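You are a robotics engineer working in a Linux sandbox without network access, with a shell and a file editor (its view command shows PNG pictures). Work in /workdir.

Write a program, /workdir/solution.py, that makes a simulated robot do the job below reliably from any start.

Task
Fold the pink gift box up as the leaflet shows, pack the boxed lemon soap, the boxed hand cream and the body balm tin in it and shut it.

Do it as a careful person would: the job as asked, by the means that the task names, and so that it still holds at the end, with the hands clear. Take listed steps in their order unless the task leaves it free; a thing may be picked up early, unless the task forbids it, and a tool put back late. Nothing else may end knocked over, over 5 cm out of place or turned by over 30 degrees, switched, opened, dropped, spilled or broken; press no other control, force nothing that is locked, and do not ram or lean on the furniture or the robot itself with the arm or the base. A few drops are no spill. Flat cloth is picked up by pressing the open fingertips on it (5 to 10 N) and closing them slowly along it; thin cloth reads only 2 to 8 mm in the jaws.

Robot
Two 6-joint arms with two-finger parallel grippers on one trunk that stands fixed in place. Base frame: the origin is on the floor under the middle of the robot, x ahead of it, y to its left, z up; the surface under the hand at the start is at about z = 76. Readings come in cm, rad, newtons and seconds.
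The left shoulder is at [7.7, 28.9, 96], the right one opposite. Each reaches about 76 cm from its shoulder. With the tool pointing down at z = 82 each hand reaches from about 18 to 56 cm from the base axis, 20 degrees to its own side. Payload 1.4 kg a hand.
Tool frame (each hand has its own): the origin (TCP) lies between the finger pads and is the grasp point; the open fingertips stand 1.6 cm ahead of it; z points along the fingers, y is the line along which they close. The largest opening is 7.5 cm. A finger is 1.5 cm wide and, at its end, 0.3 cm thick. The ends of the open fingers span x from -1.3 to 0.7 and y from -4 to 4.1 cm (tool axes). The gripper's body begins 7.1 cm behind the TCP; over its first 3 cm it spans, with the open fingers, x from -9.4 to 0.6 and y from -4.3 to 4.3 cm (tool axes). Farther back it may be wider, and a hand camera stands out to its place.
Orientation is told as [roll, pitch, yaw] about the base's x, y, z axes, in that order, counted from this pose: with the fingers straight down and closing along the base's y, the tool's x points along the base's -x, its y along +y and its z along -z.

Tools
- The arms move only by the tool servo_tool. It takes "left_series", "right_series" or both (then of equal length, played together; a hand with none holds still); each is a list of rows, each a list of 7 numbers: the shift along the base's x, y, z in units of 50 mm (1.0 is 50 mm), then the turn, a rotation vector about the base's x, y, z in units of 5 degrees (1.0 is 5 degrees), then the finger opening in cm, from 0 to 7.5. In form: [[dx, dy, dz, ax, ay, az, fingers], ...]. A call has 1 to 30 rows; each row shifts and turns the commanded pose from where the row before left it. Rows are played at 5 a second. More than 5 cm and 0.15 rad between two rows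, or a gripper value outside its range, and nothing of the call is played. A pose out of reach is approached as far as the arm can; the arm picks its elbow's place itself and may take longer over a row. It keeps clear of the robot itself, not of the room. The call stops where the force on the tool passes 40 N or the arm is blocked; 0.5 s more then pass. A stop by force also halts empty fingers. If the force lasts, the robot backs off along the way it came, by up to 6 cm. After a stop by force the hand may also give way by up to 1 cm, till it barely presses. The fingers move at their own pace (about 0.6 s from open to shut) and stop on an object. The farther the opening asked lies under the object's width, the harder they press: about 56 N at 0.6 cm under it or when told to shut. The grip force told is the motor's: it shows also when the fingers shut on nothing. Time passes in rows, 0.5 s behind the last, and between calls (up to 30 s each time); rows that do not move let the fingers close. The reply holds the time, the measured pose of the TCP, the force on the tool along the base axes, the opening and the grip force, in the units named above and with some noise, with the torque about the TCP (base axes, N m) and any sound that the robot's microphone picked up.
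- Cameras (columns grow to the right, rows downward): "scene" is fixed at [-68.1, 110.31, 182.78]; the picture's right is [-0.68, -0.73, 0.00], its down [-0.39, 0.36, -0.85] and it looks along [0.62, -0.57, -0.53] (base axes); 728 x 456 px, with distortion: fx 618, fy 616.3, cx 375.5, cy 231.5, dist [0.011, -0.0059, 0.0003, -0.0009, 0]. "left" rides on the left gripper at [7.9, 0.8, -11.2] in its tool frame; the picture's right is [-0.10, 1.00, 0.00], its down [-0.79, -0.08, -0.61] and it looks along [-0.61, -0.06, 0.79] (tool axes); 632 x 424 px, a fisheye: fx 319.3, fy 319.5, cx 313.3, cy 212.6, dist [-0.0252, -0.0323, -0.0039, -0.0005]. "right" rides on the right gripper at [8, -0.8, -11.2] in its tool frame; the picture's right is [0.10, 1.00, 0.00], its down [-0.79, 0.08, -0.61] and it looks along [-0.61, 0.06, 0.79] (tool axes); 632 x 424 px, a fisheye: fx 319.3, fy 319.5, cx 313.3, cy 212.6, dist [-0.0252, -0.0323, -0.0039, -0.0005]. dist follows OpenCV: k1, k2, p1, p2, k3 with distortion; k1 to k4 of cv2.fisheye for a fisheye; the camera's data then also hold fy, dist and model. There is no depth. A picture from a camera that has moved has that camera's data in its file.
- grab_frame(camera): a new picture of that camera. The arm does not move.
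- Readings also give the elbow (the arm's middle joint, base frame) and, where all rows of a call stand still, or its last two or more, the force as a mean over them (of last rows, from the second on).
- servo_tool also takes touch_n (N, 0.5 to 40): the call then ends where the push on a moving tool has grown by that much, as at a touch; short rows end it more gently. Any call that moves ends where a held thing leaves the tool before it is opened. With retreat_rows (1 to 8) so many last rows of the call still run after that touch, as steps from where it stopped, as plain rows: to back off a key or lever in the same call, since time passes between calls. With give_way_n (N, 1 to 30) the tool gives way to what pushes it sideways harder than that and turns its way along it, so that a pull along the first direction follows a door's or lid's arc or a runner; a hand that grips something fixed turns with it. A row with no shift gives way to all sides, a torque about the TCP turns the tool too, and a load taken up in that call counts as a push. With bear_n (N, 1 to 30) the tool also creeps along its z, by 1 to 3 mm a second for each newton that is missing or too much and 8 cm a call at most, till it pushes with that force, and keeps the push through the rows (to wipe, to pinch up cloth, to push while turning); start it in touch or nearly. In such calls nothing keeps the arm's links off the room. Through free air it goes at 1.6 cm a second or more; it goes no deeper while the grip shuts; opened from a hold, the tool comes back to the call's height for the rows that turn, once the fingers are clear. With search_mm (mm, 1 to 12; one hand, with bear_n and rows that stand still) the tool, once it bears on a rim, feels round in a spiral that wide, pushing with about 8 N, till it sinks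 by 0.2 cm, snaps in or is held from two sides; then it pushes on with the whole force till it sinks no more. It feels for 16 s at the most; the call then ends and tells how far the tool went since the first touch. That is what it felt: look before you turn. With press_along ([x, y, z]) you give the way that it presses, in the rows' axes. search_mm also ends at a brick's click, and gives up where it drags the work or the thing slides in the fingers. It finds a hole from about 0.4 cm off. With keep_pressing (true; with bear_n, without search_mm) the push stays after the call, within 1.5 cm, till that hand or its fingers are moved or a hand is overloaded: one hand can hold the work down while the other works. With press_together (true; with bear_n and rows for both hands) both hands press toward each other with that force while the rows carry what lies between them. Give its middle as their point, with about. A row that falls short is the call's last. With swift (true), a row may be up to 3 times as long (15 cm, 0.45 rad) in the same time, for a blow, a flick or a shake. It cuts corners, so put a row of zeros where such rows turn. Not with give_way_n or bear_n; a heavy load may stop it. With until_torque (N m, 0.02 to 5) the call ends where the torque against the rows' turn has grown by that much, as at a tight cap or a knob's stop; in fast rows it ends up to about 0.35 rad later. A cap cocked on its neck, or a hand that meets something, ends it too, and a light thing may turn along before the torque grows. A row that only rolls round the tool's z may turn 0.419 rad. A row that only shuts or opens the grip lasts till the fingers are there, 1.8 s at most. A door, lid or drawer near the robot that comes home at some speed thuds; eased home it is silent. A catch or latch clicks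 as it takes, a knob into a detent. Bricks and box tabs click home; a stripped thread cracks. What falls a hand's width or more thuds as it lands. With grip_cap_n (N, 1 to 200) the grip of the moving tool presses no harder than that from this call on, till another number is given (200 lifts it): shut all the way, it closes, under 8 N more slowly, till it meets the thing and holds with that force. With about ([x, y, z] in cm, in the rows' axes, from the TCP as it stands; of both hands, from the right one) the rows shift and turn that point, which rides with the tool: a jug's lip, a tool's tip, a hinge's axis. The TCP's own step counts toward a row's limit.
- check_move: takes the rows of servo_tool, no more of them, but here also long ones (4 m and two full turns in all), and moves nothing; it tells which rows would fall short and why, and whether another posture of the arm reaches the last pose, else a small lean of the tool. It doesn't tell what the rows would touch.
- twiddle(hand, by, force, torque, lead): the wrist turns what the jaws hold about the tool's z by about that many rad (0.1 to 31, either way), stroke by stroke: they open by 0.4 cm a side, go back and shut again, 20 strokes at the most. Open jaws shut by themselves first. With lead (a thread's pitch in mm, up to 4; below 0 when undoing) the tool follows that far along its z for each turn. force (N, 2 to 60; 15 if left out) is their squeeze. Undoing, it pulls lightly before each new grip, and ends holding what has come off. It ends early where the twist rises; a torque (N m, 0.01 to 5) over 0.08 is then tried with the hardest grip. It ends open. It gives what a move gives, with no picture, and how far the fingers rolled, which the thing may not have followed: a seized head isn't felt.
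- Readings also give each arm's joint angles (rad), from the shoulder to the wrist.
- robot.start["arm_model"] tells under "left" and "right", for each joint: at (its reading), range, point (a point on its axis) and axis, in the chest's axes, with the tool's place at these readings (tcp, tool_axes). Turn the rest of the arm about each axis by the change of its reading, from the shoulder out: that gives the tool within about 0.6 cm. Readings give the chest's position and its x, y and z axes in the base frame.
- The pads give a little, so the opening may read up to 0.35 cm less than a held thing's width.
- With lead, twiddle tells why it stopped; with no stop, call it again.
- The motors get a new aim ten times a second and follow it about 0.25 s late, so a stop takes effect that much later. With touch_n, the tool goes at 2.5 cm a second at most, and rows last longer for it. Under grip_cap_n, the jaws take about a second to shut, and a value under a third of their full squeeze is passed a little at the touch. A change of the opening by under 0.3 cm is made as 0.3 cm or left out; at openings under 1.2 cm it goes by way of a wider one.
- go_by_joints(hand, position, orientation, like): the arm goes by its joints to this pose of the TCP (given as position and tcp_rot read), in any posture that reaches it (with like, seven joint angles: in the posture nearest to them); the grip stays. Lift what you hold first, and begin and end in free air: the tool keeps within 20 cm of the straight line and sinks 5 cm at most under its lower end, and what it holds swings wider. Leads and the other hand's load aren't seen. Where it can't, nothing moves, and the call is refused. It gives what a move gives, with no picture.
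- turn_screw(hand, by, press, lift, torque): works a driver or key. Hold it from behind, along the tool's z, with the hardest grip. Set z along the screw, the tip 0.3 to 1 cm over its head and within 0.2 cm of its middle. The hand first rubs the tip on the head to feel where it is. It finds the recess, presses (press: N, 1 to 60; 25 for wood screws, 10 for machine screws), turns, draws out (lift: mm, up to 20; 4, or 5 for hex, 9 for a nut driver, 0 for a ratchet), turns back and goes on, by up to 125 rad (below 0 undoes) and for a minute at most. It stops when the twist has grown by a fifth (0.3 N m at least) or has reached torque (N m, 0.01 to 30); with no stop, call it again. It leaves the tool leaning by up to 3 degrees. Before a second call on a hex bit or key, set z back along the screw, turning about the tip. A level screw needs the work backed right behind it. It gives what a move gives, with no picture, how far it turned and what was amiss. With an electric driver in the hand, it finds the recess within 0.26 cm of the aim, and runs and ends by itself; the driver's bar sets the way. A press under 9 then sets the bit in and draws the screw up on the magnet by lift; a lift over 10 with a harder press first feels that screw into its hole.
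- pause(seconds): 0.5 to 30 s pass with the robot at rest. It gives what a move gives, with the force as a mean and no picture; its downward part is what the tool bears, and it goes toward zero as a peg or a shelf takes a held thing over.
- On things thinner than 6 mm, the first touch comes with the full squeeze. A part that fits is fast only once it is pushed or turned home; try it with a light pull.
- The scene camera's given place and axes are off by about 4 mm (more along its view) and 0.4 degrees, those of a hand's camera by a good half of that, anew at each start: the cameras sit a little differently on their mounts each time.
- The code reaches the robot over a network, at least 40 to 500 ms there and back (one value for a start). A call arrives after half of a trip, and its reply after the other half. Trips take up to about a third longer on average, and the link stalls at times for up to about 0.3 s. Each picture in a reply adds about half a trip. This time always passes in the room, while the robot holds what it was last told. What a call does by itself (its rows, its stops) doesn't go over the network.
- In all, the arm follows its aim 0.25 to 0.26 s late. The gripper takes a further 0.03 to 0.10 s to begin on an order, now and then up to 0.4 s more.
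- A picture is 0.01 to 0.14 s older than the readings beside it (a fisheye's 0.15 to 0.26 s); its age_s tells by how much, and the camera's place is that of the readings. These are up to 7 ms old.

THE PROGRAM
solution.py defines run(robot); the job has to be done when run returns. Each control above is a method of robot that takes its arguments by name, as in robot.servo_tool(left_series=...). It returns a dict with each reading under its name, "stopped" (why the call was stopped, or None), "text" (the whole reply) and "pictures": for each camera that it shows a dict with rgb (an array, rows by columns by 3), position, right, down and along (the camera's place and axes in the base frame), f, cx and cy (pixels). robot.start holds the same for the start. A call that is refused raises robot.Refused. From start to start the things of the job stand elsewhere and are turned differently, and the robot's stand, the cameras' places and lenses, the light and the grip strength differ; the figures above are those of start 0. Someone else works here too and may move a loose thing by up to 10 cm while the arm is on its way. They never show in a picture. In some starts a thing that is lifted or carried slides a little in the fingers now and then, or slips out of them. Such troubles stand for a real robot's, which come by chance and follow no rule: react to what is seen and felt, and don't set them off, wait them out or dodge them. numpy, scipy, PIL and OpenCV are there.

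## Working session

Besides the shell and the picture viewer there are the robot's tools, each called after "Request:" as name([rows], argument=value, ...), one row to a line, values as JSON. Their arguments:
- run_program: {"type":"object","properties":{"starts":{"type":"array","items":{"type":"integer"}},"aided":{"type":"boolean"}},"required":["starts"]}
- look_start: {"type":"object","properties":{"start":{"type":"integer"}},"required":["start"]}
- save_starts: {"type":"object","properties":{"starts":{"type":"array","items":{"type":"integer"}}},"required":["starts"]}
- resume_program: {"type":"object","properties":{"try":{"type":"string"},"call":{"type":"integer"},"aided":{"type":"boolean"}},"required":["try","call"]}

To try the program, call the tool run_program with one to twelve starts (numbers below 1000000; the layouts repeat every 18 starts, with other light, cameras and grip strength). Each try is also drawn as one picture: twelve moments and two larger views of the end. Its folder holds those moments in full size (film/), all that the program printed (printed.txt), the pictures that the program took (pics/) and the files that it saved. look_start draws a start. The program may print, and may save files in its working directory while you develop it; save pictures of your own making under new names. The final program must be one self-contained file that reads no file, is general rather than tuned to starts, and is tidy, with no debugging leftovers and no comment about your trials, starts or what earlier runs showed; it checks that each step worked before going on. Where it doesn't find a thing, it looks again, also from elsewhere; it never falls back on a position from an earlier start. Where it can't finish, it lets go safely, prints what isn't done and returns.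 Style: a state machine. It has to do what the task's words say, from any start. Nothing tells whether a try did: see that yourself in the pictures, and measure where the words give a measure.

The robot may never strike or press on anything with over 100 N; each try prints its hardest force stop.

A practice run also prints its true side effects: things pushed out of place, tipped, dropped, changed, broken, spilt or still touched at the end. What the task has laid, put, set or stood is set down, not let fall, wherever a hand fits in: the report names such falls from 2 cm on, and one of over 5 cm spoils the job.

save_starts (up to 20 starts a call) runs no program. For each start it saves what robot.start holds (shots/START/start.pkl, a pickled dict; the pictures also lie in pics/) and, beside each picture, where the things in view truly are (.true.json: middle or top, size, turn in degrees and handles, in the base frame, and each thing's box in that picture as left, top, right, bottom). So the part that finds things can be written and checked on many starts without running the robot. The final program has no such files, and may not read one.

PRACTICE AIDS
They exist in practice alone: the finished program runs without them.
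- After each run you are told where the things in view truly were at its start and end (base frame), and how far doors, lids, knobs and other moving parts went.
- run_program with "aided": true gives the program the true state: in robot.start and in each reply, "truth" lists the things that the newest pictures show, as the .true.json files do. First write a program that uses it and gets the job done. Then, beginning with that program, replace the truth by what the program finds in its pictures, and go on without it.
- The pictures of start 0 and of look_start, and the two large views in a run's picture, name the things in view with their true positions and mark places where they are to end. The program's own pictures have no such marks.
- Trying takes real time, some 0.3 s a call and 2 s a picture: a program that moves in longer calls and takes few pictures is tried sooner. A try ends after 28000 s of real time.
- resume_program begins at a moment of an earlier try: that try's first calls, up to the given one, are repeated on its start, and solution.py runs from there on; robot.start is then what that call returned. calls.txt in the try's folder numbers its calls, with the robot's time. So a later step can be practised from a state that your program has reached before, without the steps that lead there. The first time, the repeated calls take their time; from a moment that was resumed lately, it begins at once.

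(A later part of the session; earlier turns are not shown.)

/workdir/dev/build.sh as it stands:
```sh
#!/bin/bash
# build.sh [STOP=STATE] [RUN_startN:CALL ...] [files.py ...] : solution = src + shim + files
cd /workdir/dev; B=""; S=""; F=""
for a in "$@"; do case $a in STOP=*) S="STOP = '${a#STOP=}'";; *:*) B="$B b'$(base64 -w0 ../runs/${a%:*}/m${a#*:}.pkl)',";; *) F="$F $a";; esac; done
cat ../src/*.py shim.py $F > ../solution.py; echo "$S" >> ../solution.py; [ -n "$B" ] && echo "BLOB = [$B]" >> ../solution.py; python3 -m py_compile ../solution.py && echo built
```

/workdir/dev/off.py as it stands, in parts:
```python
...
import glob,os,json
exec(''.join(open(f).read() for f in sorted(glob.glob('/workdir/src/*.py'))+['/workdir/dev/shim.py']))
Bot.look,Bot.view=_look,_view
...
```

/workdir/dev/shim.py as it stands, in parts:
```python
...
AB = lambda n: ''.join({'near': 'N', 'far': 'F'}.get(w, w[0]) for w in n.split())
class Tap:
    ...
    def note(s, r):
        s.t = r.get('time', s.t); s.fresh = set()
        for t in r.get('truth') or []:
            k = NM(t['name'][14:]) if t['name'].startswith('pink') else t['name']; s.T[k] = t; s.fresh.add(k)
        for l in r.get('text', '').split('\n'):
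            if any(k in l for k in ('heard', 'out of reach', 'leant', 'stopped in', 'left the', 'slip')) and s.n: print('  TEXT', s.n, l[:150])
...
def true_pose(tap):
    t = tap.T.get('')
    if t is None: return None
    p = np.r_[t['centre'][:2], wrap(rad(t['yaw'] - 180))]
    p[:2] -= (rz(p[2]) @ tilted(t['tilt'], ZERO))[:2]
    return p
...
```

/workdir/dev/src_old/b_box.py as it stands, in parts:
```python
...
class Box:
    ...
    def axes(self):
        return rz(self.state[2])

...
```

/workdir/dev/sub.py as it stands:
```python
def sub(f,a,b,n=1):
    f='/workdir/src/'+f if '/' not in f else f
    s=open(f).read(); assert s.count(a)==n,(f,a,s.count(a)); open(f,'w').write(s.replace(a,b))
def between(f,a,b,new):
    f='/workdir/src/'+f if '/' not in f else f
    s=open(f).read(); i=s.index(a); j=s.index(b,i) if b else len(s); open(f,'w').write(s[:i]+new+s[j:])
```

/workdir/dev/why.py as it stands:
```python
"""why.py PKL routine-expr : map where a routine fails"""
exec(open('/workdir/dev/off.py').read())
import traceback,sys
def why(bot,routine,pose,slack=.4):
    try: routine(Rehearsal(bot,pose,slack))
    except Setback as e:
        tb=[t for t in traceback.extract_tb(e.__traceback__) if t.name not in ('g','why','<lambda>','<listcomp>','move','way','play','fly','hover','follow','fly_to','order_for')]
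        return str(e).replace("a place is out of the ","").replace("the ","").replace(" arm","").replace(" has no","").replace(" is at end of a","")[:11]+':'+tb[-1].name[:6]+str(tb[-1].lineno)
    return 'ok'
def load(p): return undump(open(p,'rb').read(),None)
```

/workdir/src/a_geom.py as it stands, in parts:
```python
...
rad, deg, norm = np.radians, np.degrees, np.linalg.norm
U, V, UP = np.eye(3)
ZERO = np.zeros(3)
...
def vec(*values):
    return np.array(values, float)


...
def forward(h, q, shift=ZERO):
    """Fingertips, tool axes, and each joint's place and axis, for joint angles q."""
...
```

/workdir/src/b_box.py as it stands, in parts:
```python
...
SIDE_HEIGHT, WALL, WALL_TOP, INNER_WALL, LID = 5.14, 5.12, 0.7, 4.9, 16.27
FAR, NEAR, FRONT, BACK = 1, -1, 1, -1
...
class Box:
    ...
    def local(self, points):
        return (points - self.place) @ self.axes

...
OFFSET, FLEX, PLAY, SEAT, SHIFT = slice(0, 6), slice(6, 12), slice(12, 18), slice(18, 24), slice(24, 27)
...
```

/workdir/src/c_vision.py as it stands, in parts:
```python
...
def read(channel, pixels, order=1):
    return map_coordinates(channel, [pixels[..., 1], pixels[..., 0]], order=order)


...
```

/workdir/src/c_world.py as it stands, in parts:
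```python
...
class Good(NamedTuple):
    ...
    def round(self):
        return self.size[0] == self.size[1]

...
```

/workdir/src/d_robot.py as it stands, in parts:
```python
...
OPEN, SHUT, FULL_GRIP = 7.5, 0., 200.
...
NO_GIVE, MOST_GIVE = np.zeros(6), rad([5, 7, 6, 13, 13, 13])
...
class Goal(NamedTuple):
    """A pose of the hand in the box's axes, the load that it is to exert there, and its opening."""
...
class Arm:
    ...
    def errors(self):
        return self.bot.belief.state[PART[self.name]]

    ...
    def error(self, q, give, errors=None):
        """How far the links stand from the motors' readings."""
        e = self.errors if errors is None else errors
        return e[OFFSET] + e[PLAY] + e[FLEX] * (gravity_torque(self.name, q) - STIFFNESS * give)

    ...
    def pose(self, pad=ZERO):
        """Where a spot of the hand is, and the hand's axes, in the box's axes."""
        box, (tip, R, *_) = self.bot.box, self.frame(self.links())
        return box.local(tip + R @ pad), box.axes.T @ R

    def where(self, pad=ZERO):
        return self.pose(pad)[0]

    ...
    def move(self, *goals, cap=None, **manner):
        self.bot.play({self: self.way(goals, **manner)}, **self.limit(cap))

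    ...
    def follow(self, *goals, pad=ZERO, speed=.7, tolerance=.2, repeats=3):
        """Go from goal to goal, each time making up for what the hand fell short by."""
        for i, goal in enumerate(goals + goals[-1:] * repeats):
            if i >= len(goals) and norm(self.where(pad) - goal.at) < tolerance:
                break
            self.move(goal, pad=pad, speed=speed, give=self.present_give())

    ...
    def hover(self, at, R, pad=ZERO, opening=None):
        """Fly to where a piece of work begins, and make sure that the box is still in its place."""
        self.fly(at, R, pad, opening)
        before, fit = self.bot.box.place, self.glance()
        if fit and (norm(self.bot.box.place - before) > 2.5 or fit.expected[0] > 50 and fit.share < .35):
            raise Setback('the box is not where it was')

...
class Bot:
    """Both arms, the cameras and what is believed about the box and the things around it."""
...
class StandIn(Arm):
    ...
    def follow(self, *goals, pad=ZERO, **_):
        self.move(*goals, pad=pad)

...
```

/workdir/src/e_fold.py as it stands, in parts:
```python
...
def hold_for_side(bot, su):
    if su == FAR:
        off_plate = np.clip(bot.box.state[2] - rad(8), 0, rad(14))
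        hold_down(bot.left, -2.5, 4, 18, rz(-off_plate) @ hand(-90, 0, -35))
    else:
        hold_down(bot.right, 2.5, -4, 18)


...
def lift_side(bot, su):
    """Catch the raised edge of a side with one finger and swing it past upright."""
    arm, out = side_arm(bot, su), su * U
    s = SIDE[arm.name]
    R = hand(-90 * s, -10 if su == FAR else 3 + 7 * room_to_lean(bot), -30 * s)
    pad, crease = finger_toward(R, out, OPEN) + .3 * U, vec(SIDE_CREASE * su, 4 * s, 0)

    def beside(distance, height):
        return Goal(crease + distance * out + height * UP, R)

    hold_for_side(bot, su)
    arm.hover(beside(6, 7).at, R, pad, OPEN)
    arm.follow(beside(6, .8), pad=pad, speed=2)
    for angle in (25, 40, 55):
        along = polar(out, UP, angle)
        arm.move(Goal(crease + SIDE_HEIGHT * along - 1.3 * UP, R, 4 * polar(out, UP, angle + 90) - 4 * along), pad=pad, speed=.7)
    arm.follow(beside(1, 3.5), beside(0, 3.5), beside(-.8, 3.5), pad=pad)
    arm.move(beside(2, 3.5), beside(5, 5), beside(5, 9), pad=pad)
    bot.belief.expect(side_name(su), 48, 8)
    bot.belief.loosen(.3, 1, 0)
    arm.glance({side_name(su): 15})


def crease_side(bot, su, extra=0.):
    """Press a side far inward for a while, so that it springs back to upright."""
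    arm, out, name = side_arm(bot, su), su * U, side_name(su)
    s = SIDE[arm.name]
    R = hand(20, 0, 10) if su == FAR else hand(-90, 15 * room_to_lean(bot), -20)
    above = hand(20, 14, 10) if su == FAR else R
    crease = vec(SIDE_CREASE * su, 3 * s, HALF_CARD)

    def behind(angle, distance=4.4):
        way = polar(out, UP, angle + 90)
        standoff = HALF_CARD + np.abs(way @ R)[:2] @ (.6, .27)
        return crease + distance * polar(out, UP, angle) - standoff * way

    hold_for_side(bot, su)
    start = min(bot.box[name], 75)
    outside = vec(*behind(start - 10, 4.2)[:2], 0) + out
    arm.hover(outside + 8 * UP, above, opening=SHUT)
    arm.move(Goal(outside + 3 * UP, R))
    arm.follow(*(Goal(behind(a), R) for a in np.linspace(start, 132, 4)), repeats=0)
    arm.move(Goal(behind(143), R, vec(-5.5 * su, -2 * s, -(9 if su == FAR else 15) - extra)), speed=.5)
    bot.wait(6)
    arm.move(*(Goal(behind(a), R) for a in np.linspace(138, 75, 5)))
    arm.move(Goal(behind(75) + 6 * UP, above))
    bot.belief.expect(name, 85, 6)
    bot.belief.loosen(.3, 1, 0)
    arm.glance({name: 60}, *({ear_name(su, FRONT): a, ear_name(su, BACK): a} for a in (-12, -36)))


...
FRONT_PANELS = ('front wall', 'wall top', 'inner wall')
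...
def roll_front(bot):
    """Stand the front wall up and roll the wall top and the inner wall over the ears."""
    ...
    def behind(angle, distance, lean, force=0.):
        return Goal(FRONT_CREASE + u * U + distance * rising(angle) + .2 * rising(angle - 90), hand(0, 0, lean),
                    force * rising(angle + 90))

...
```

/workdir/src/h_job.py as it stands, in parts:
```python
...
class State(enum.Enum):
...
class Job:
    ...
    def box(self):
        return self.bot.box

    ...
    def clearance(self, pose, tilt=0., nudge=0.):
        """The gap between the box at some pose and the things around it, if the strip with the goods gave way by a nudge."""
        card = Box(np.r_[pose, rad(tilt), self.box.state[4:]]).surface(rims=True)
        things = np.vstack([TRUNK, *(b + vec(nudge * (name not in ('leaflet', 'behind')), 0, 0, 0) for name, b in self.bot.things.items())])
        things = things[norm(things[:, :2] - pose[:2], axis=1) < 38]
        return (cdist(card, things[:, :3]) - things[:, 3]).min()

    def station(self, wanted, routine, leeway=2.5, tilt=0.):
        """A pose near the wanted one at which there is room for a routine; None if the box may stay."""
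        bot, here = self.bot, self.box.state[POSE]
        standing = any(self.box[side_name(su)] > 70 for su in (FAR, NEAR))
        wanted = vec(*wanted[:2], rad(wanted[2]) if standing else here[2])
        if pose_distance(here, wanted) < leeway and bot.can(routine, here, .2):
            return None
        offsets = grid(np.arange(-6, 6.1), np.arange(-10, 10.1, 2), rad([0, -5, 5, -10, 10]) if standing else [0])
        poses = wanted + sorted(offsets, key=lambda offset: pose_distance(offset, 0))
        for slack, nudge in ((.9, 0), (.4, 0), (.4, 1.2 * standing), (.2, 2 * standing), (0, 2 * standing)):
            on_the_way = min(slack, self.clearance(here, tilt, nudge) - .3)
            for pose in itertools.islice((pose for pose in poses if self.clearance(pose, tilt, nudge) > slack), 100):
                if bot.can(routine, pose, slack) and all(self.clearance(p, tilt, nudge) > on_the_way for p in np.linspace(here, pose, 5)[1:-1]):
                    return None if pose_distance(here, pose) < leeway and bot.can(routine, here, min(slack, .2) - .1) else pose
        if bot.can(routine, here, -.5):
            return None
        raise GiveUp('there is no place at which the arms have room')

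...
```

View /workdir/runs/060_start16/film.png

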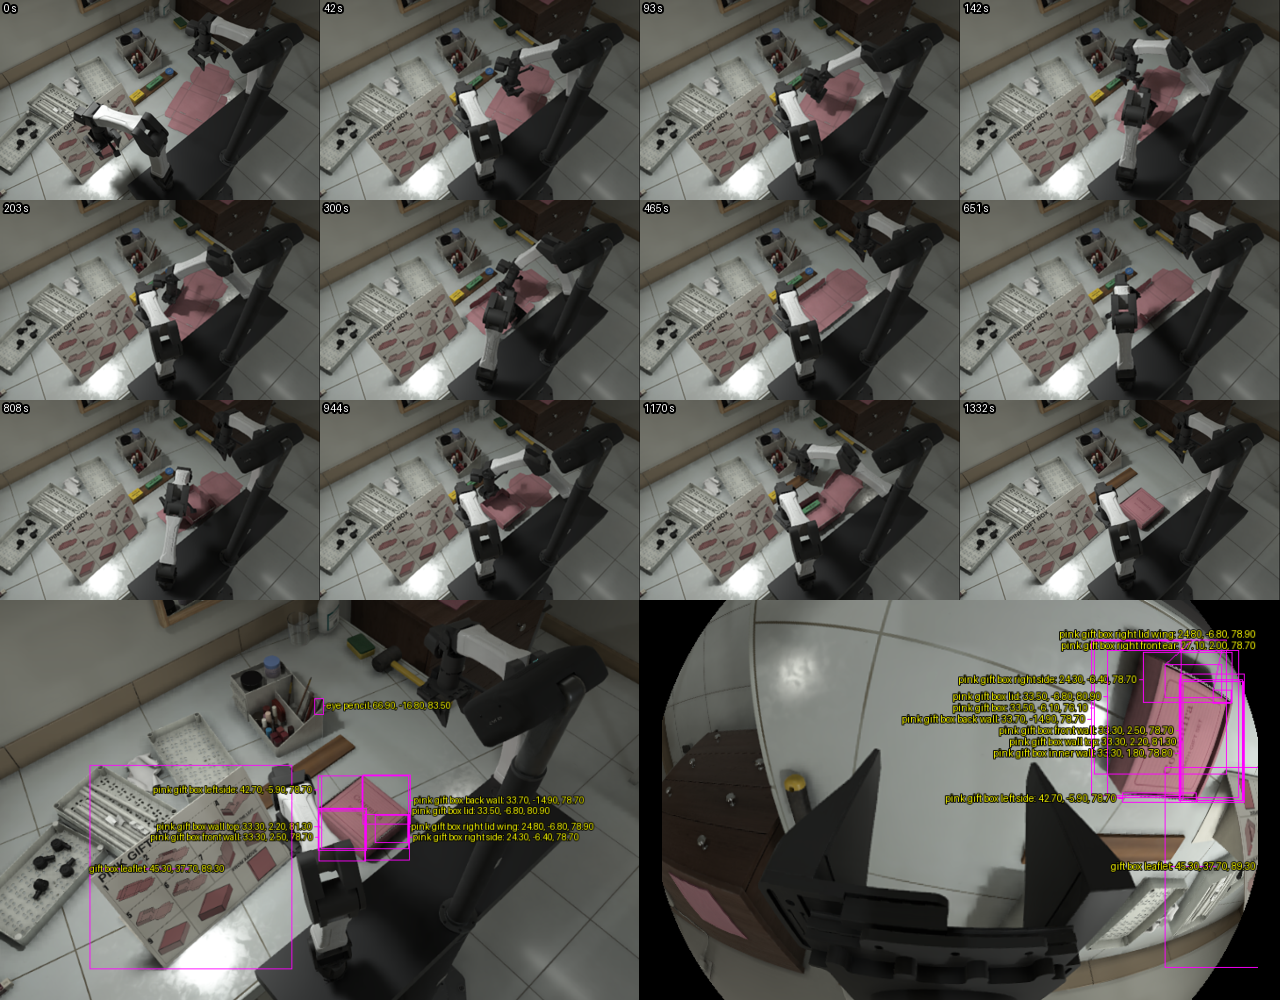

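```bash
cd /workdir; export OMP_NUM_THREADS=1; cat > /tmp/p.py <<'E'
exec(open('/workdir/dev/why.py').read())
j=load('/workdir/runs/060_start1/end.pkl'); bot=j.bot
print(bot.left.errors[OFFSET]*57.3, bot.left.errors[SHIFT], bot.caution)
f=lambda b:[s(b,NEAR) for s in (loosen_side,lift_side,crease_side)]
for y in (-4,-8,-12,-16):
  for yaw in (-5,0,5):
    print(y,yaw,[(why(bot,f,vec(x,y,rad(yaw)),0)[:20],round(float(j.clearance(vec(x,y,rad(yaw)),0,2)),1)) for x in (37,38,39)])
E
python3 /tmp/p.py
```

```text
[-0.13 -0.42  0.04  1.83  0.23 -3.78] [ 0.7  -0.23  0.06] 0.4
-4 -5 [('left room:roll_u1254', -0.2), ('ok', -0.8), ('ok', -0.8)]
-4 0 [('left room:roll_u1254', -0.2), ('ok', -0.4), ('ok', -0.7)]
-4 5 [('left room:roll_u1254', -0.5), ('ok', -0.5), ('ok', -0.6)]
-8 -5 [('ok', -0.2), ('ok', -0.6), ('ok', -0.6)]
-8 0 [('ok', -0.0), ('ok', -0.3), ('ok', -0.7)]
-8 5 [('left room:roll_u1254', -0.5), ('ok', -0.5), ('ok', -0.8)]
-12 -5 [("left's reac:roll_u12", -0.2), ("left's reac:roll_u12", -0.2), ("left's reac:roll_u12", -0.4)]
-12 0 [("left's reac:roll_u12", 0.0), ("left's reac:roll_u12", -0.3), ("left's reac:roll_u12", -0.4)]
-12 5 [("left's reac:roll_u12", -0.5), ("left's reac:roll_u12", -0.4), ("left's reac:roll_u12", -0.4)]
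-16 -5 [("left's reac:roll_u12", -0.2), ("left's reac:roll_u12", -0.4), ("left's reac:roll_u12", -0.5)]
-16 0 [("left's reac:roll_u12", 0.0), ("left's reac:roll_u12", -0.1), ("left's reac:roll_u12", -0.3)]
-16 5 [("left's reac:roll_u12", 0.1), ("left's reac:roll_u12", -0.3), ("left's reac:roll_u12", -0.2)]
```

```bash
cd /workdir; cat > /tmp/e.py <<'E'
exec(open('/workdir/dev/sub.py').read())
sub('h_job.py',"((.9, 0), (.4, 0), (.4, 1.2 * standing), (.2, 2 * standing), (0, 2 * standing))","((.9, 0), (.4, 0), (.4, 1.5 * standing), (.4, 2.5 * standing), (0, 3.2 * standing))")
sub('/workdir/dev/shim.py',"        for l in r.get('text', '')","""        f = [norm(r.get(h + '_contact_force', [0])) for h in HANDS]
        if max(f) > 32: print('  FORCE', s.n, np.round(f))
        for l in r.get('text', '')""")
E
python3 /tmp/e.py; cat > dev/verb.py <<'E'
_play = Bot.play
def play(self, ways, **o):
    try: _play(self, ways, **o)
    finally:
        for arm in ways:
            at, R = arm.pose(); p = true_pose(self.robot); T = self.robot.T
            tip = forward(arm.name, arm.order + arm.error(arm.joints, NO_GIVE), arm.errors[SHIFT])[0]
            print(f'  {self.robot.n}', arm.name[0], at.round(1), 'lead', (self.box.local(tip) - at).round(1), 'z', R[:2, 2].round(2), 'F', (self.box.axes.T @ arm.force).round().astype(int), 'g%.1f' % arm.width,
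                  ' '.join(f"{AB(n)}{T[n]['now']:.0f}" + '?' * (n not in self.robot.fresh) for n in WATCH), (p * [1, 1, 57.3]).round(1))
Bot.play = play
E
cat > dev/e36.py <<'E'
WATCH = ['near side']
def main(job):
    lift_side(job.bot, NEAR)
E
cd dev; ./build.sh 060_start16:127 verb.py e36.py
```

```text
built
```

Request:
resume_program(try="060_start16", call=127, aided=true)

```text
start 16: the program ran to its end; ended at 310 s after 16 calls; force stops 0; side effects: gb box is still touched; picture: runs/061_start16/film.png
truly, at the start (base frame, cm): pink gift box middle [29.8, -14.9, 76.1], turned -160.0 degrees; boxed lemon soap middle [56.6, 7.1, 78.3], turned -85.0 degrees; pink gift box inside top [29.9, -15.1, 76.3], turned -160.0 degrees; boxed hand cream middle [57.4, -6.9, 78.3], turned -85.0 degrees; body balm tin middle [58.0, -19.3, 78.2], turned -87.0 degrees; gift box leaflet middle [45.3, 37.7, 89.3], turned -85.0 degrees; pink gift box back wall middle [33.8, -25.5, 76.1], turned to -0.0 degrees (shut 90.0, open 0.0); pink gift box right back ear middle [22.8, -29.5, 76.1], turned to 0.0 degrees (shut 90.0, open 0.0); pink gift box left back ear middle [44.7, -21.3, 76.1], turned to 0.0 degrees (shut 90.0, open 0.0); pink gift box lid middle [37.5, -35.5, 76.1], turned to 0.0 degrees (shut 90.0, open 0.0); pink gift box right side middle [18.8, -19.0, 76.1], turned to 0.0 degrees (shut 90.0, open 0.0); pink gift box left side middle [40.8, -10.8, 76.1], turned to 0.0 degrees (shut 90.0, open 0.0); pink gift box right lid wing middle [27.6, -39.5, 76.1], turned to 0.0 degrees (shut 90.0, open 0.0); pink gift box left lid wing middle [47.6, -32.1, 76.1], turned to 0.0 degrees (shut 90.0, open 0.0); pink gift box front wall middle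 [25.9, -4.4, 76.1], turned to -0.0 degrees (shut 90.0, open 0.0); pink gift box wall top middle [24.9, -1.7, 76.1], turned to -0.0 degrees (shut 90.0, open 0.0)
truly, at the end (base frame, cm): pink gift box middle [37.3, -7.8, 76.1], turned 176.0 degrees; boxed lemon soap middle [56.6, 7.1, 78.3], turned -85.0 degrees; pink gift box inside top [37.3, -7.9, 76.3], turned 176.0 degrees; boxed hand cream middle [57.4, -6.9, 78.3], turned -85.0 degrees; body balm tin middle [58.0, -19.3, 78.2], turned -87.0 degrees; pink gift box back wall middle [36.7, -19.0, 76.1], turned to 0.2 degrees (shut 90.0, open 0.0); pink gift box left side middle [46.8, -8.4, 78.7], turned to 83.9 degrees (shut 90.0, open 0.0); pink gift box left back ear middle [46.5, -19.5, 78.6], turned to -8.4 degrees (shut 90.0, open 0.0); pink gift box right side middle [25.7, -7.1, 76.6], turned to 9.8 degrees (shut 90.0, open 0.0); pink gift box right front ear middle [26.4, 4.2, 76.6], turned to 0.2 degrees (shut 90.0, open 0.0); pink gift box right back ear middle [25.0, -18.2, 76.6], turned to 0.3 degrees (shut 90.0, open 0.0); pink gift box front wall middle [38.0, 3.4, 76.2], turned to 0.2 degrees (shut 90.0, open 0.0); pink gift box lid middle [36.0, -29.7, 76.2], turned to -0.2 degrees (shut 90.0, open 0.0); pink gift box left front ear middle [47.9, 2.8, 78.6], turned to -8.4 degrees (shut 90.0, open 0.0); pink gift box wall top middle [38.2, 6.3, 76.2], turned to -0.0 degrees (shut 90.0, open 0.0); pink gift box left lid wing middle [46.6, -30.6, 76.2], turned to 0.1 degrees (shut 90.0, open 0.0)
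truly, parts that move: pink gift box back wall turns from 90 (shut) to 0 (open) degrees: -0 at the start, -0 to 0.2 on the way, 0.2 at the end; pink gift box right back ear turns from 90 (shut) to 0 (open) degrees: 0 at the start, 0 to 0.5 on the way, 0.3 at the end; pink gift box left back ear turns from 90 (shut) to 0 (open) degrees: 0 at the start, -21.6 to 0.2 on the way, -8.4 at the end; pink gift box lid turns from 90 (shut) to 0 (open) degrees: 0 at the start, -0.2 to 0 on the way, -0.2 at the end; pink gift box right side turns from 90 (shut) to 0 (open) degrees: 0 at the start, 0 to 26 on the way, 9.8 at the end; pink gift box left side turns from 90 (shut) to 0 (open) degrees: 0 at the start, 0 to 144 on the way, 83.9 at the end; pink gift box right lid wing turns from 90 (shut) to 0 (open) degrees: 0 at the start, 0 to 0.2 on the way, 0.2 at the end; pink gift box left lid wing turns from 90 (shut) to 0 (open) degrees: 0 at the start, 0 to 0.1 on the way, 0.1 at the end
```

```bash
cd /workdir; cat runs/061_start16/log.txt | cut -c1-140
```

```text
> lift_side -1 @127 t278
  128 l [-11.3  28.9  19.8] lead [-0.   0.1  0.2] z [-0.01 -0.  ] F [ 1 -1  1] g7.5 Ns10? [36.  -8.2  2. ]
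  129 r [ 2.9 -4.2 10.4] lead [-0.4  0.2 -0.4] z [0.01 0.57] F [0 0 1] g0.0 Ns10 [36.  -8.2  2. ]
  look@130 r 113/115 s2 e[-0.   0.4 -0.4] 
  131 r [ 2.1 -4.5  0.6] lead [-4.2 -3.4 -4.5] z [-0.01  0.55] F [-1 -1 19] g0.0 Ns10 [36.  -8.2  2. ]
  132 l [-11.1   3.8   7.9] lead [-0.3 -0.  -0.5] z [ 0.08 -0.51] F [-1  1  1] g7.5 Ns10 [36.  -8.2  2. ]
  look@133 l 112/124 s2 e[-0.   0.3 -0.4] 
  134 l [-11.5   3.9   1.2] lead [-0.3 -0.  -0.5] z [ 0.06 -0.5 ] F [-1  1  1] g7.5 Ns10 [36.  -8.2  2. ]
  135 l [-10.2   3.7   1.7] lead [ 4.1 -1.5  1.7] z [ 0.07 -0.51] F [-7  3  0] g7.5 Ns14 [36.  -8.2  2. ]
  136 l [-10.    3.8   2. ] lead [ 4.7 -1.   2.1] z [ 0.05 -0.5 ] F [-8  2 -1] g7.5 Ns19 [36.1 -8.1  1. ]
  137 l [-9.3  4.4  2.3] lead [ 4.9 -1.   2.2] z [ 0.04 -0.48] F [-8  0  0] g7.5 Ns22 [36.5 -8.   0. ]
  138 l [-2.5  3.5  5.4] lead [ 0.9 -0.4  0.8] z [ 0.19 -0.51] F [0 0 0] g7.5 Ns10 [37.3 -7.8 -4. ]
  139 l [-4.1  3.1  5.2] lead [-0.4  0.2 -0.6] z [ 0.13 -0.52] F [0 0 1] g7.5 Ns10 [37.3 -7.8 -4. ]
  140 l [-5.2  4.   3.6] lead [ 0.1 -0.1 -0.2] z [ 0.05 -0.49] F [-1  0  0] g7.5 Ns10 [37.3 -7.8 -4. ]
  141 l [-4.7  3.8  3.8] lead [ 0.2 -0.1 -0.1] z [ 0.06 -0.49] F [-2  2  1] g7.5 Ns10 [37.3 -7.8 -4. ]
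  142 l [-10.5   4.    8.9] lead [ 0.1 -0.3  0.6] z [ 0.06 -0.49] F [ 0  0 -2] g7.5 Ns10 [37.3 -7.8 -4. ]
  look@143 l 103/116 s34 e[-0.4  0.2  1.3] Ns26/10
  = Fs84 Ffe-8 Fbe-8 Ns10 [37.3 -7.8 -4. ]
END SIDES calls 143 sim 309 real 27 Fs84 Ffe-8 Fbe-8 Ns10
```

```bash
cd /workdir; cat > /tmp/e.py <<'E'
exec(open('/workdir/dev/sub.py').read())
between('e_fold.py',"    def beside(distance, height):","    arm.follow(beside(1, 3.5)",'''    def beside(distance, height, force=ZERO):
        return Goal(crease + distance * out + height * UP, R, force)

    hold_for_side(bot, su)
    arm.hover(beside(6, 7).at, R, pad, OPEN)
    arm.follow(beside(6, .8), pad=pad, speed=2, repeats=1)
    arm.move(beside(6, .1, -2 * UP), beside(SIDE_HEIGHT, .1, -5 * out - UP), pad=pad, speed=.5)
    lead = 0.
    for distance, height, lift in ((4.9, 1, 2.6), (4.5, 1.8, 2.4), (3.8, 2.6, 2), (2.9, 3.2, 1.3)):
        arm.move(beside(distance, height + lead, lift * UP - 4.5 * out), pad=pad, speed=.5)
        lead += .6 * (height - arm.where(pad)[2])
''')
sub('e_fold.py',"def behind(angle, distance=4.4):","def behind(angle, distance=3.9):")
sub('e_fold.py',"    arm.move(*(Goal(behind(a), R) for a in np.linspace(138, 75, 5)))\n    arm.move(Goal(behind(75) + 6 * UP, above))\n",
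"    arm.move(*(Goal(behind(a, r), R) for a, r in ((138, 3.9), (122, 4.2), (106, 4.8), (92, 6.5))), Goal(behind(85, 10), above))\n")
sub('e_fold.py',"-(9 if su == FAR else 15) - extra","-(10 if su == FAR else 15) - extra")
E
python3 /tmp/e.py; cat > dev/e36.py <<'E'
def main(job):
    global WATCH
    if job.state is State.SIDES:
        WATCH = ['near side', 'near back ear']
        lift_side(job.bot, NEAR); crease_side(job.bot, NEAR)
    else:
        WATCH = [*FRONT_PANELS, 'near front ear', 'far front ear', 'near side', 'far side']
        roll_front(job.bot)
E
cd dev; ./build.sh 060_start16:127 060_start5:436 verb.py e36.py
```

```text
built
```

Request:
resume_program(try="060_start16", call=127, aided=true)

```text
start 16: the program ran to its end; ended at 337 s after 31 calls; force stops 0; side effects: gb box is still touched; picture: runs/062_start16/film.png
truly, at the start (base frame, cm): pink gift box middle [29.8, -14.9, 76.1], turned -160.0 degrees; boxed lemon soap middle [56.6, 7.1, 78.3], turned -85.0 degrees; pink gift box inside top [29.9, -15.1, 76.3], turned -160.0 degrees; boxed hand cream middle [57.4, -6.9, 78.3], turned -85.0 degrees; body balm tin middle [58.0, -19.3, 78.2], turned -87.0 degrees; gift box leaflet middle [45.3, 37.7, 89.3], turned -85.0 degrees; pink gift box back wall middle [33.8, -25.5, 76.1], turned to -0.0 degrees (shut 90.0, open 0.0); pink gift box right back ear middle [22.8, -29.5, 76.1], turned to 0.0 degrees (shut 90.0, open 0.0); pink gift box left back ear middle [44.7, -21.3, 76.1], turned to 0.0 degrees (shut 90.0, open 0.0); pink gift box lid middle [37.5, -35.5, 76.1], turned to 0.0 degrees (shut 90.0, open 0.0); pink gift box right side middle [18.8, -19.0, 76.1], turned to 0.0 degrees (shut 90.0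, open 0.0); pink gift box left side middle [40.8, -10.8, 76.1], turned to 0.0 degrees (shut 90.0, open 0.0); pink gift box right lid wing middle [27.6, -39.5, 76.1], turned to 0.0 degrees (shut 90.0, open 0.0); pink gift box left lid wing middle [47.6, -32.1, 76.1], turned to 0.0 degrees (shut 90.0, open 0.0); pink gift box front wall middle [25.9, -4.4, 76.1], turned to -0.0 degrees (shut 90.0, open 0.0); pink gift box wall top middle [24.9, -1.7, 76.1], turned to -0.0 degrees (shut 90.0, open 0.0)
truly, at the end (base frame, cm): pink gift box middle [36.2, -8.1, 76.1], turned -179.0 degrees; boxed lemon soap middle [56.6, 7.1, 78.3], turned -85.0 degrees; pink gift box inside top [36.2, -8.2, 76.3], turned -179.0 degrees; boxed hand cream middle [57.4, -6.9, 78.3], turned -85.0 degrees; body balm tin middle [58.0, -19.3, 78.2], turned -87.0 degrees; pink gift box back wall middle [36.4, -19.3, 76.1], turned to 0.2 degrees (shut 90.0, open 0.0); pink gift box left side middle [45.6, -7.9, 78.7], turned to 83.9 degrees (shut 90.0, open 0.0); pink gift box right side middle [26.7, -8.2, 78.7], turned to 82.4 degrees (shut 90.0, open 0.0); pink gift box left back ear middle [46.2, -19.0, 78.6], turned to -8.4 degrees (shut 90.0, open 0.0); pink gift box right front ear middle [26.4, 3.0, 78.7], turned to -0.9 degrees (shut 90.0, open 0.0); pink gift box right back ear middle [26.8, -19.4, 78.7], turned to -0.9 degrees (shut 90.0, open 0.0); pink gift box front wall middle [36.0, 3.2, 76.2], turned to -0.0 degrees (shut 90.0, open 0.0); pink gift box lid middle [36.6, -30.0, 76.2], turned to -0.2 degrees (shut 90.0, open 0.0); pink gift box left front ear middle [45.8, 3.3, 78.6], turned to -8.4 degrees (shut 90.0, open 0.0); pink gift box wall top middle [35.9, 6.0, 76.2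], turned to -0.0 degrees (shut 90.0, open 0.0); pink gift box left lid wing middle [47.3, -30.1, 76.2], turned to 0.1 degrees (shut 90.0, open 0.0)
truly, parts that move: pink gift box back wall turns from 90 (shut) to 0 (open) degrees: -0 at the start, -0 to 0.2 on the way, 0.2 at the end; pink gift box right back ear turns from 90 (shut) to 0 (open) degrees: 0 at the start, -12.6 to 0.3 on the way, -0.9 at the end; pink gift box left back ear turns from 90 (shut) to 0 (open) degrees: 0 at the start, -8.4 to 0 on the way, -8.4 at the end; pink gift box lid turns from 90 (shut) to 0 (open) degrees: 0 at the start, -0.2 to 0 on the way, -0.2 at the end; pink gift box right side turns from 90 (shut) to 0 (open) degrees: 0 at the start, 0 to 140.7 on the way, 82.4 at the end; pink gift box left side turns from 90 (shut) to 0 (open) degrees: 0 at the start, 0 to 84 on the way, 83.9 at the end; pink gift box right lid wing turns from 90 (shut) to 0 (open) degrees: 0 at the start, 0 to 0.2 on the way, 0.2 at the end; pink gift box left lid wing turns from 90 (shut) to 0 (open) degrees: 0 at the start, 0 to 0.1 on the way, 0.1 at the end
```

Request:
resume_program(try="060_start5", call=436, aided=true)

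```text
start 5: the program ran to its end; ended at 1048 s after 34 calls; force stops 2, the hardest at 40 N; side effects: gb box is still touched; picture: runs/063_start5/film.png
truly, at the start (base frame, cm): pink gift box middle [35.7, -5.3, 76.1], turned -178.0 degrees; boxed lemon soap middle [58.9, 0.0, 78.3], turned -98.0 degrees; pink gift box inside top [35.7, -5.4, 76.3], turned -178.0 degrees; boxed hand cream middle [56.5, -13.8, 78.3], turned -98.0 degrees; body balm tin middle [54.4, -26.2, 78.2], turned -100.0 degrees; pink gift box right front ear middle [23.5, 5.5, 76.1], turned to -0.0 degrees (shut 90.0, open 0.0); pink gift box back wall middle [36.2, -16.5, 76.1], turned to -0.0 degrees (shut 90.0, open 0.0); pink gift box lid middle [36.6, -27.2, 76.1], turned to 0.0 degrees (shut 90.0, open 0.0); pink gift box front wall middle [35.2, 6.0, 76.1], turned to -0.0 degrees (shut 90.0, open 0.0); pink gift box wall top middle [35.1, 8.8, 76.1], turned to -0.0 degrees (shut 90.0, open 0.0); pink gift box right side middle [24.0, -5.8, 76.1], turned to 0.0 degrees (shut 90.0, open 0.0); pink gift box right lid wing middle [26.0, -28.0, 76.1], turned to 0.0 degrees (shut 90.0, open 0.0); pink gift box right back ear middle [24.5, -16.9, 76.1], turned to 0.0 degrees (shut 90.0, open 0.0); pink gift box inner wall middle [35.0, 11.7, 76.1], turned to -0.0 degrees (shut 90.0, open 0.0); pink gift box left lid wing middle [47.3, -27.0, 76.1], turned to 0.0 degrees (shut 90.0, open 0.0); pink gift box left back ear middle [47.9, -15.9, 76.1], turned to 0.0 degrees (shut 90.0, open 0.0)
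truly, at the end (base frame, cm): pink gift box middle [31.9, -8.9, 76.1], turned 180.0 degrees; boxed lemon soap middle [58.9, 0.0, 78.3], turned -98.0 degrees; pink gift box inside top [31.9, -9.1, 76.3], turned 180.0 degrees; boxed hand cream middle [56.5, -13.8, 78.3], turned -98.0 degrees; body balm tin middle [54.4, -26.2, 78.2], turned -100.0 degrees; pink gift box inner wall middle [31.9, 0.6, 82.3], turned to 34.2 degrees (shut 90.0, open 0.0); pink gift box left back ear middle [38.2, -17.4, 78.7], turned to 86.1 degrees (shut 90.0, open 0.0); pink gift box back wall middle [31.9, -20.1, 76.2], turned to 0.4 degrees (shut 90.0, open 0.0); pink gift box wall top middle [31.9, 2.8, 80.5], turned to 57.4 degrees (shut 90.0, open 0.0); pink gift box right back ear middle [25.5, -17.4, 78.8], turned to 86.7 degrees (shut 90.0, open 0.0); pink gift box front wall middle [31.9, 1.3, 78.2], turned to 52.2 degrees (shut 90.0, open 0.0); pink gift box left side middle [41.1, -8.9, 78.7], turned to 90.7 degrees (shut 90.0, open 0.0); pink gift box left front ear middle [38.1, -0.5, 78.7], turned to 88.0 degrees (shut 90.0, open 0.0); pink gift box right front ear middle [25.6, -0.4, 78.8], turned to 87.7 degrees (shut 90.0, open 0.0); pink gift box right side middle [22.7, -8.9, 78.7], turned to 87.1 degrees (shut 90.0, open 0.0); pink gift box lid middle [31.9, -30.8, 76.2], turned to -0.4 degrees (shut 90.0, open 0.0)
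truly, parts that move: pink gift box right front ear turns from 90 (shut) to 0 (open) degrees: -0 at the start, -31 to 150.9 on the way, 87.7 at the end; pink gift box back wall turns from 90 (shut) to 0 (open) degrees: -0 at the start, -1.6 to 1.3 on the way, 0.4 at the end; pink gift box lid turns from 90 (shut) to 0 (open) degrees: 0 at the start, -0.5 to 0.5 on the way, -0.4 at the end; pink gift box front wall turns from 90 (shut) to 0 (open) degrees: -0 at the start, -1.8 to 90.6 on the way, 52.2 at the end; pink gift box wall top turns from 90 (shut) to 0 (open) degrees: -0 at the start, -0 to 98.5 on the way, 57.4 at the end; pink gift box right side turns from 90 (shut) to 0 (open) degrees: 0 at the start, 0 to 147.6 on the way, 87.1 at the end; pink gift box right lid wing turns from 90 (shut) to 0 (open) degrees: 0 at the start, 0 to 0.2 on the way, 0.2 at the end; pink gift box right back ear turns from 90 (shut) to 0 (open) degrees: 0 at the start, -30.9 to 150.2 on the way, 86.7 at the end
```

```bash
cd /workdir; cat runs/062_start16/log.txt | sed -n '8,40p' | cut -c1-120; cat runs/063_start5/log.txt | cut -c1-150
```

```text
  134 l [-11.4   3.7   1.2] lead [-0.2  0.1 -0.5] z [ 0.06 -0.5 ] F [0 0 1] g7.5 Ns10 Nbe0 [36.  -8.2  2. ]
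  135 l [-10.2   4.1   0.9] lead [ 3.1 -0.7  0.6] z [ 0.09 -0.49] F [-5  2  3] g7.5 Ns10 Nbe0 [36.  -8.2  2. ]
  136 l [-10.2   4.1   1. ] lead [ 3.4 -2.   2.5] z [ 0.07 -0.49] F [-5  2 -1] g7.5 Ns13 Nbe0 [36.  -8.2  2. ]
  137 l [-9.9  4.1  1.8] lead [ 3.5 -1.9  2.7] z [ 0.07 -0.49] F [-4  2 -2] g7.5 Ns22 Nbe0 [36.  -8.2  2. ]
  138 l [-9.5  4.2  2.7] lead [ 3.7 -1.8  2.8] z [ 0.06 -0.48] F [-4  0 -4] g7.5 Ns33 Nbe0 [36.  -8.1  2. ]
  139 l [-8.8  4.3  3.4] lead [ 3.9 -1.6  2.7] z [ 0.06 -0.48] F [-6  0 -3] g7.5 Ns42 Nbe0 [36.1 -8.1  1. ]
  140 l [-6.3  4.2  4.9] lead [ 3.9 -1.8  1.8] z [ 0.06 -0.5 ] F [-6  3  1] g7.5 Ns77 Nbe0 [36.1 -8.1  1. ]
  141 l [-5.3  3.5  4.5] lead [ 3.8 -1.5  1.3] z [ 0.07 -0.51] F [-5  3  2] g7.5 Ns89 Nbe0 [36.1 -8.1  1. ]
  142 l [-4.6  3.4  4.3] lead [ 3.8 -1.1  0.9] z [ 0.07 -0.51] F [-5  2  1] g7.5 Ns101 Nbe0 [36.1 -8.1  1. ]
  143 l [-4.3  3.2  4.2] lead [ 3.5 -0.6  0.6] z [ 0.07 -0.52] F [-5  1  3] g7.5 Ns105 Nbe0 [36.1 -8.1  1. ]
  144 l [-4.2  3.2  4.2] lead [ 3.1 -0.1  0.3] z [ 0.07 -0.52] F [-6  3  2] g7.5 Ns106 Nbe0 [36.1 -8.1  1. ]
  145 l [-4.2  3.2  4.2] lead [ 2.7  0.5 -0. ] z [ 0.07 -0.52] F [-4  1  3] g7.5 Ns106 Nbe0 [36.1 -8.1  1. ]
  146 l [-10.5   4.1   8.6] lead [ 0.1 -0.3  0.8] z [ 0.06 -0.49] F [-1 -1 -2] g7.5 Ns58 Nbe0 [36.1 -8.1  1. ]
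  look@147 l 98/118 s2 e[ 0.1  0.2 -0.1] 
  = Fs84 Ffe-8 Fbe-8 Ns58 [36.1 -8.1  1. ]
> crease_side -1 @147 t314
  148 l [-13.2   3.1   8.1] lead [-0.2 -0.1 -0.1] z [ 0.05 -0.35] F [0 3 0] g0.0 Ns58 Nbe0 [36.1 -8.1  1. ]
  look@149 l 43/71 s0 e[ 0.   0.2 -0.1] 
  150 l [-13.2   2.9   3.6] lead [-0.1  0.1 -0.6] z [ 0.05 -0.35] F [0 0 1] g0.0 Ns58 Nbe0 [36.1 -8.1  1. ]
  151 l [-12.3   3.4   2.8] lead [ 0.6 -0.2 -0.2] z [ 0.03 -0.33] F [-3  2  1] g0.0 Ns58 Nbe0 [36.1 -8.1  1. ]
  152 l [-10.6   3.4   3.5] lead [ 1.1 -0.6  0.2] z [ 0.03 -0.32] F [-2  3  1] g0.0 Ns79 Nbe0 [36.1 -8.1  1. ]
  153 l [-9.1  3.5  3.6] lead [ 1.9 -1.1  0.7] z [ 0.02 -0.33] F [-4  2 -2] g0.0 Ns96 Nbe0 [36.1 -8.1  1. ]
  154 l [-8.3  3.5  3.4] lead [ 3.3 -1.5  0.7] z [-0.   -0.33] F [-6  3  0] g0.0 Ns110 Nbe0 [36.1 -8.1  1. ]
  155 l [-7.3  3.4  2.3] lead [ 2.4  1.6 -2.7] z [ 0.02 -0.33] F [-9  4 12] g0.0 Ns138 Nbe-5 [36.2 -8.1  1. ]
  157 l [-10.5   3.2   9.3] lead [ 0.1 -0.2  0.8] z [ 0.03 -0.33] F [ 1  0 -2] g0.0 Ns82 Nbe-1 [36.2 -8.1  1. ]
  look@158 l 47/62 s0 e[-0.1  0.2 -0.1] Nfe-36/-1 Nbe-36/-1
  = Fs84 Ffe-8 Fbe-8 Ns82 [36.2 -8.1  1. ]
END SIDES calls 158 sim 336 real 51 Fs84 Ffe-8 Fbe-8 Ns82
> roll_front @436 t993
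  437 l [-3.3 14.2 10. ] lead [ 0.8 -0.6  0.6] z [-0.   -0.38] F [ 1 -1 -2] g7.5 fw14 wt54 iw4 Nfe87 Ffe86 Ns87 Fs89 [32.7 -9.9  0. ]
  look@438 l 193/263 s6 e[-0.1 -0.2  0.2] fw22/14 wt19/54 iw30/4
  439 l [-3.1 14.1  6.4] lead [ 0.6 -0.4  0.1] z [ 0.02 -0.65] F [ 0 -1  0] g7.5 fw14 wt54 iw4 Nfe87 Ffe86 Ns87 Fs89 [32.7 -9.9  0. ]
  440 l [-2.5 12.5  3.4] lead [ 0.6 -0.4  0. ] z [-0.   -0.74] F [0 0 1] g7.5 fw14 wt54 iw4 Nfe87 Ffe86 Ns87 Fs89 [32.7 -9.9  0. ]
  441 l [-3.3 11.1  3. ] lead [ 0.9 -0.6  0.5] z [ 0.01 -0.72] F [ 1 -1 -1] g7.5 fw14 wt54 iw4 Nfe87 Ffe86 Ns87 Fs89 [32.7 -9.9  0. ]
  442 l [-3.4  8.4  6.3] lead [ 1.4 -2.3  2.8] z [ 0.  -0.8] F [ 0  4 -1] g7.5 fw58 wt54 iw4 Nfe87 Ffe87 Ns87 Fs88 [32.7 -9.9  0. ]
  443 l [-3.1  7.2  7.1] lead [ 1.9 -2.1  2.4] z [-0.02 -0.81] F [-2  4 -1] g7.5 fw80 wt54 iw4 Nfe88 Ffe89 Ns87 Fs88 [32.7 -9.9  0. ]
  444 l [-2.1  6.5  7.6] lead [ 1.5 -1.8  1.6] z [ 0.01 -0.83] F [-1  4  1] g7.5 fw90 wt54 iw4 Nfe92 Ffe90 Ns87 Fs88 [32.7 -9.9  0. ]
  445 l [-2.1  6.5  7.2] lead [ 1.2 -1.5  1.1] z [ 0.   -0.82] F [-1  4  0] g7.5 fw90 wt54 iw4 Nfe92 Ffe90 Ns87 Fs88 [32.7 -9.9  0. ]
  446 l [-2.8  7.3  6.6] lead [ 0.6 -0.9  0.8] z [ 0.02 -0.84] F [1 2 0] g4.9 fw89 wt54 iw4 Nfe90 Ffe90 Ns87 Fs88 [32.7 -9.9  0. ]
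  447 l [-3.3  7.7  4.9] lead [ 0.9 -0.4  0.1] z [ 0.   -0.73] F [0 1 0] g4.6 fw78 wt76 iw7 Nfe88 Ffe89 Ns87 Fs88 [32.7 -9.9  0. ]
  448 l [-3.3  7.8  4.5] lead [ 0.6  0.2 -0.5] z [ 0.   -0.63] F [ 2 -1  1] g4.6 fw78 wt85 iw9 Nfe89 Ffe89 Ns87 Fs88 [32.7 -9.9  0. ]
  449 l [-3.3  7.9  4.4] lead [ 0.2  0.7 -1.2] z [ 0.01 -0.52] F [-1  1  3] g4.3 fw77 wt91 iw10 Nfe89 Ffe89 Ns89 Fs89 [32.7 -9.9  0. ]
  450 l [-3.3  7.9  4.5] lead [-0.   1.1 -1.8] z [ 0.01 -0.4 ] F [0 2 6] g4.0 fw77 wt94 iw11 Nfe89 Ffe89 Ns90 Fs90 [32.7 -9.9  0. ]
  451 l [-3.3  7.8  4.8] lead [ 0.3  0.1 -1.8] z [ 0.01 -0.28] F [0 4 7] g3.7 fw77 wt93 iw13 Nfe89 Ffe89 Ns90 Fs90 [32.7 -9.9  0. ]
  452 l [-3.4  7.9  5. ] lead [ 0.7 -1.  -2.2] z [-0.   -0.14] F [-1  5 10] g3.7 fw78 wt92 iw15 Nfe90 Ffe90 Ns90 Fs90 [32.7 -9.9  0. ]
  453 l [-3.4  7.   3.9] lead [ 1.  -1.4 -1.6] z [-0.    0.01] F [-2  4  6] g3.3 fw90 wt98 iw24 Nfe93 Ffe90 Ns91 Fs91 [32.7 -9.9  0. ]
  454 l [-3.4  7.2  3.9] lead [ 1.4 -2.5 -1.6] z [0.   0.02] F [ 0  4 10] g2.7 fw90 wt98 iw31 Nfe92 Ffe90 Ns91 Fs91 [32.7 -9.9  0. ]
  TEXT 455 stopped in row 2 (left hand): the held thing left the tool; the commanded pose is now the measured one
  456 l [-3.6  8.   3.8] lead [ 2.  -4.6 -1.5] z [-0.03  0.02] F [-5 10 10] g2.1 fw90 wt98 iw44 Nfe91 Ffe90 Ns91 Fs91 [32.4 -9.5  0. ]
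  456 r [-0.3 -3.   0.2] lead [-5.  -3.6 -3.6] z [0.01 0.53] F [-1 -2 29] g0.0 fw90 wt98 iw44 Nfe91 Ffe90 Ns91 Fs91 [32.4 -9.5  0. ]
  456 l [-3.6  8.   3.8] lead [ 2.  -4.6 -1.5] z [-0.03  0.02] F [-5 10 10] g2.1 fw90 wt98 iw44 Nfe91 Ffe90 Ns91 Fs91 [32.4 -9.5  0. ]
  TEXT 457 stopped in row 2 (left hand): the held thing left the tool; the commanded pose is now the measured one
  458 l [-4.1  9.1  3.9] lead [ 2.9 -7.1 -1.3] z [-0.06  0.05] F [-4 13 15] g1.6 fw90 wt98 iw59 Nfe91 Ffe91 Ns91 Fs91 [31.9 -8.9  0. ]
  458 r [-0.3 -2.8  0.2] lead [-5.  -3.8 -3.6] z [0.01 0.54] F [-2 -2 29] g0.0 fw90 wt98 iw59 Nfe91 Ffe91 Ns91 Fs91 [31.9 -8.9  0. ]
  458 l [-4.1  9.1  3.9] lead [ 2.9 -7.1 -1.3] z [-0.06  0.05] F [-4 13 15] g1.6 fw90 wt98 iw59 Nfe91 Ffe91 Ns91 Fs91 [31.9 -8.9  0. ]
  459 l [-4.1  9.   3.9] lead [ 2.1 -2.5 -2.1] z [-0.06  0.02] F [-4  7 13] g1.4 fw91 wt97 iw60 Nfe92 Ffe92 Ns91 Fs91 [31.9 -8.9  0. ]
  460 l [-4.1  9.   3.9] lead [ 2.1 -2.5 -2.1] z [-0.06  0.02] F [-3  7 14] g1.4 fw91 wt97 iw61 Nfe92 Ffe92 Ns91 Fs91 [31.9 -8.9  0. ]
> click_front @460 t1031
  461 l [-4.1  9.   3.9] lead [ 2.1 -2.5 -2.1] z [-0.06  0.02] F [-1  5 13] g1.5 fw90 wt96 iw61 Nfe92 Ffe92 Ns91 Fs91 [31.9 -8.9  0. ]
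  462 l [-4.4  8.7  4. ] lead [-2.8 -0.1 -0.3] z [-0.4   0.01] F [2 5 3] g1.5 fw90 wt97 iw61 Nfe92 Ffe92 Ns91 Fs91 [31.9 -8.9  0. ]
  463 l [-4.3  8.7  4. ] lead [-1.4 -0.1 -2.7] z [-0.41  0.  ] F [ 4  4 10] g1.5 fw90 wt97 iw60 Nfe92 Ffe92 Ns91 Fs91 [31.9 -8.9  0. ]
  464 l [-4.4  8.6  4.1] lead [-1.6  0.5 -4.6] z [-0.43 -0.02] F [ 4  4 15] g1.5 fw90 wt97 iw60 Nfe92 Ffe92 Ns91 Fs91 [31.9 -8.9  0. ]
  465 l [-4.6  8.6  3.8] lead [-1.8  1.2 -6.3] z [-0.46 -0.04] F [ 7  4 21] g1.6 fw90 wt97 iw60 Nfe91 Ffe91 Ns91 Fs91 [31.9 -8.9  0. ]
  466 l [-5.1  8.4  3.1] lead [-2.   2.2 -7.7] z [-0.49 -0.05] F [ 8  4 24] g2.0 fw90 wt97 iw60 Nfe90 Ffe90 Ns91 Fs91 [31.9 -8.9  0. ]
  467 l [-5.   8.6  2.6] lead [-2.1  1.9 -7.3] z [-0.46 -0.01] F [ 1  4 27] g3.0 fw90 wt97 iw60 Nfe90 Ffe90 Ns91 Fs91 [31.9 -8.9  0. ]
  468 l [-4.6  7.7  7. ] lead [-0.9  0.6  1. ] z [-0.14 -0.02] F [ 0  0 -1] g2.9 fw67 wt62 iw35 Nfe88 Ffe89 Ns87 Fs91 [31.9 -8.9  0. ]
  469 l [0.6 7.7 9.1] lead [-0.6  1.3  0.9] z [ 0.03 -0.21] F [ 1 -2 -2] g2.9 fw52 wt57 iw34 Nfe88 Ffe88 Ns87 Fs91 [31.9 -8.9  0. ]
  look@470 l 117/128 s6 e[ 0.2 -0.6  0.1] wt35/57 iw63/34
  = fw52 wt57 iw34 Fs91 Ffe88 Fbe86 Ns87 Nfe88 Nbe87 [31.9 -8.9  0. ]
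  = fw52 wt57 iw34 Fs91 Ffe88 Fbe86 Ns87 Nfe88 Nbe87 [31.9 -8.9  0. ]
END FRONT_WALL calls 470 sim 1047 real 53 fw52 wt57 iw34 Fs91 Ffe88 Fbe86 Ns87 Nfe88 Nbe87
```

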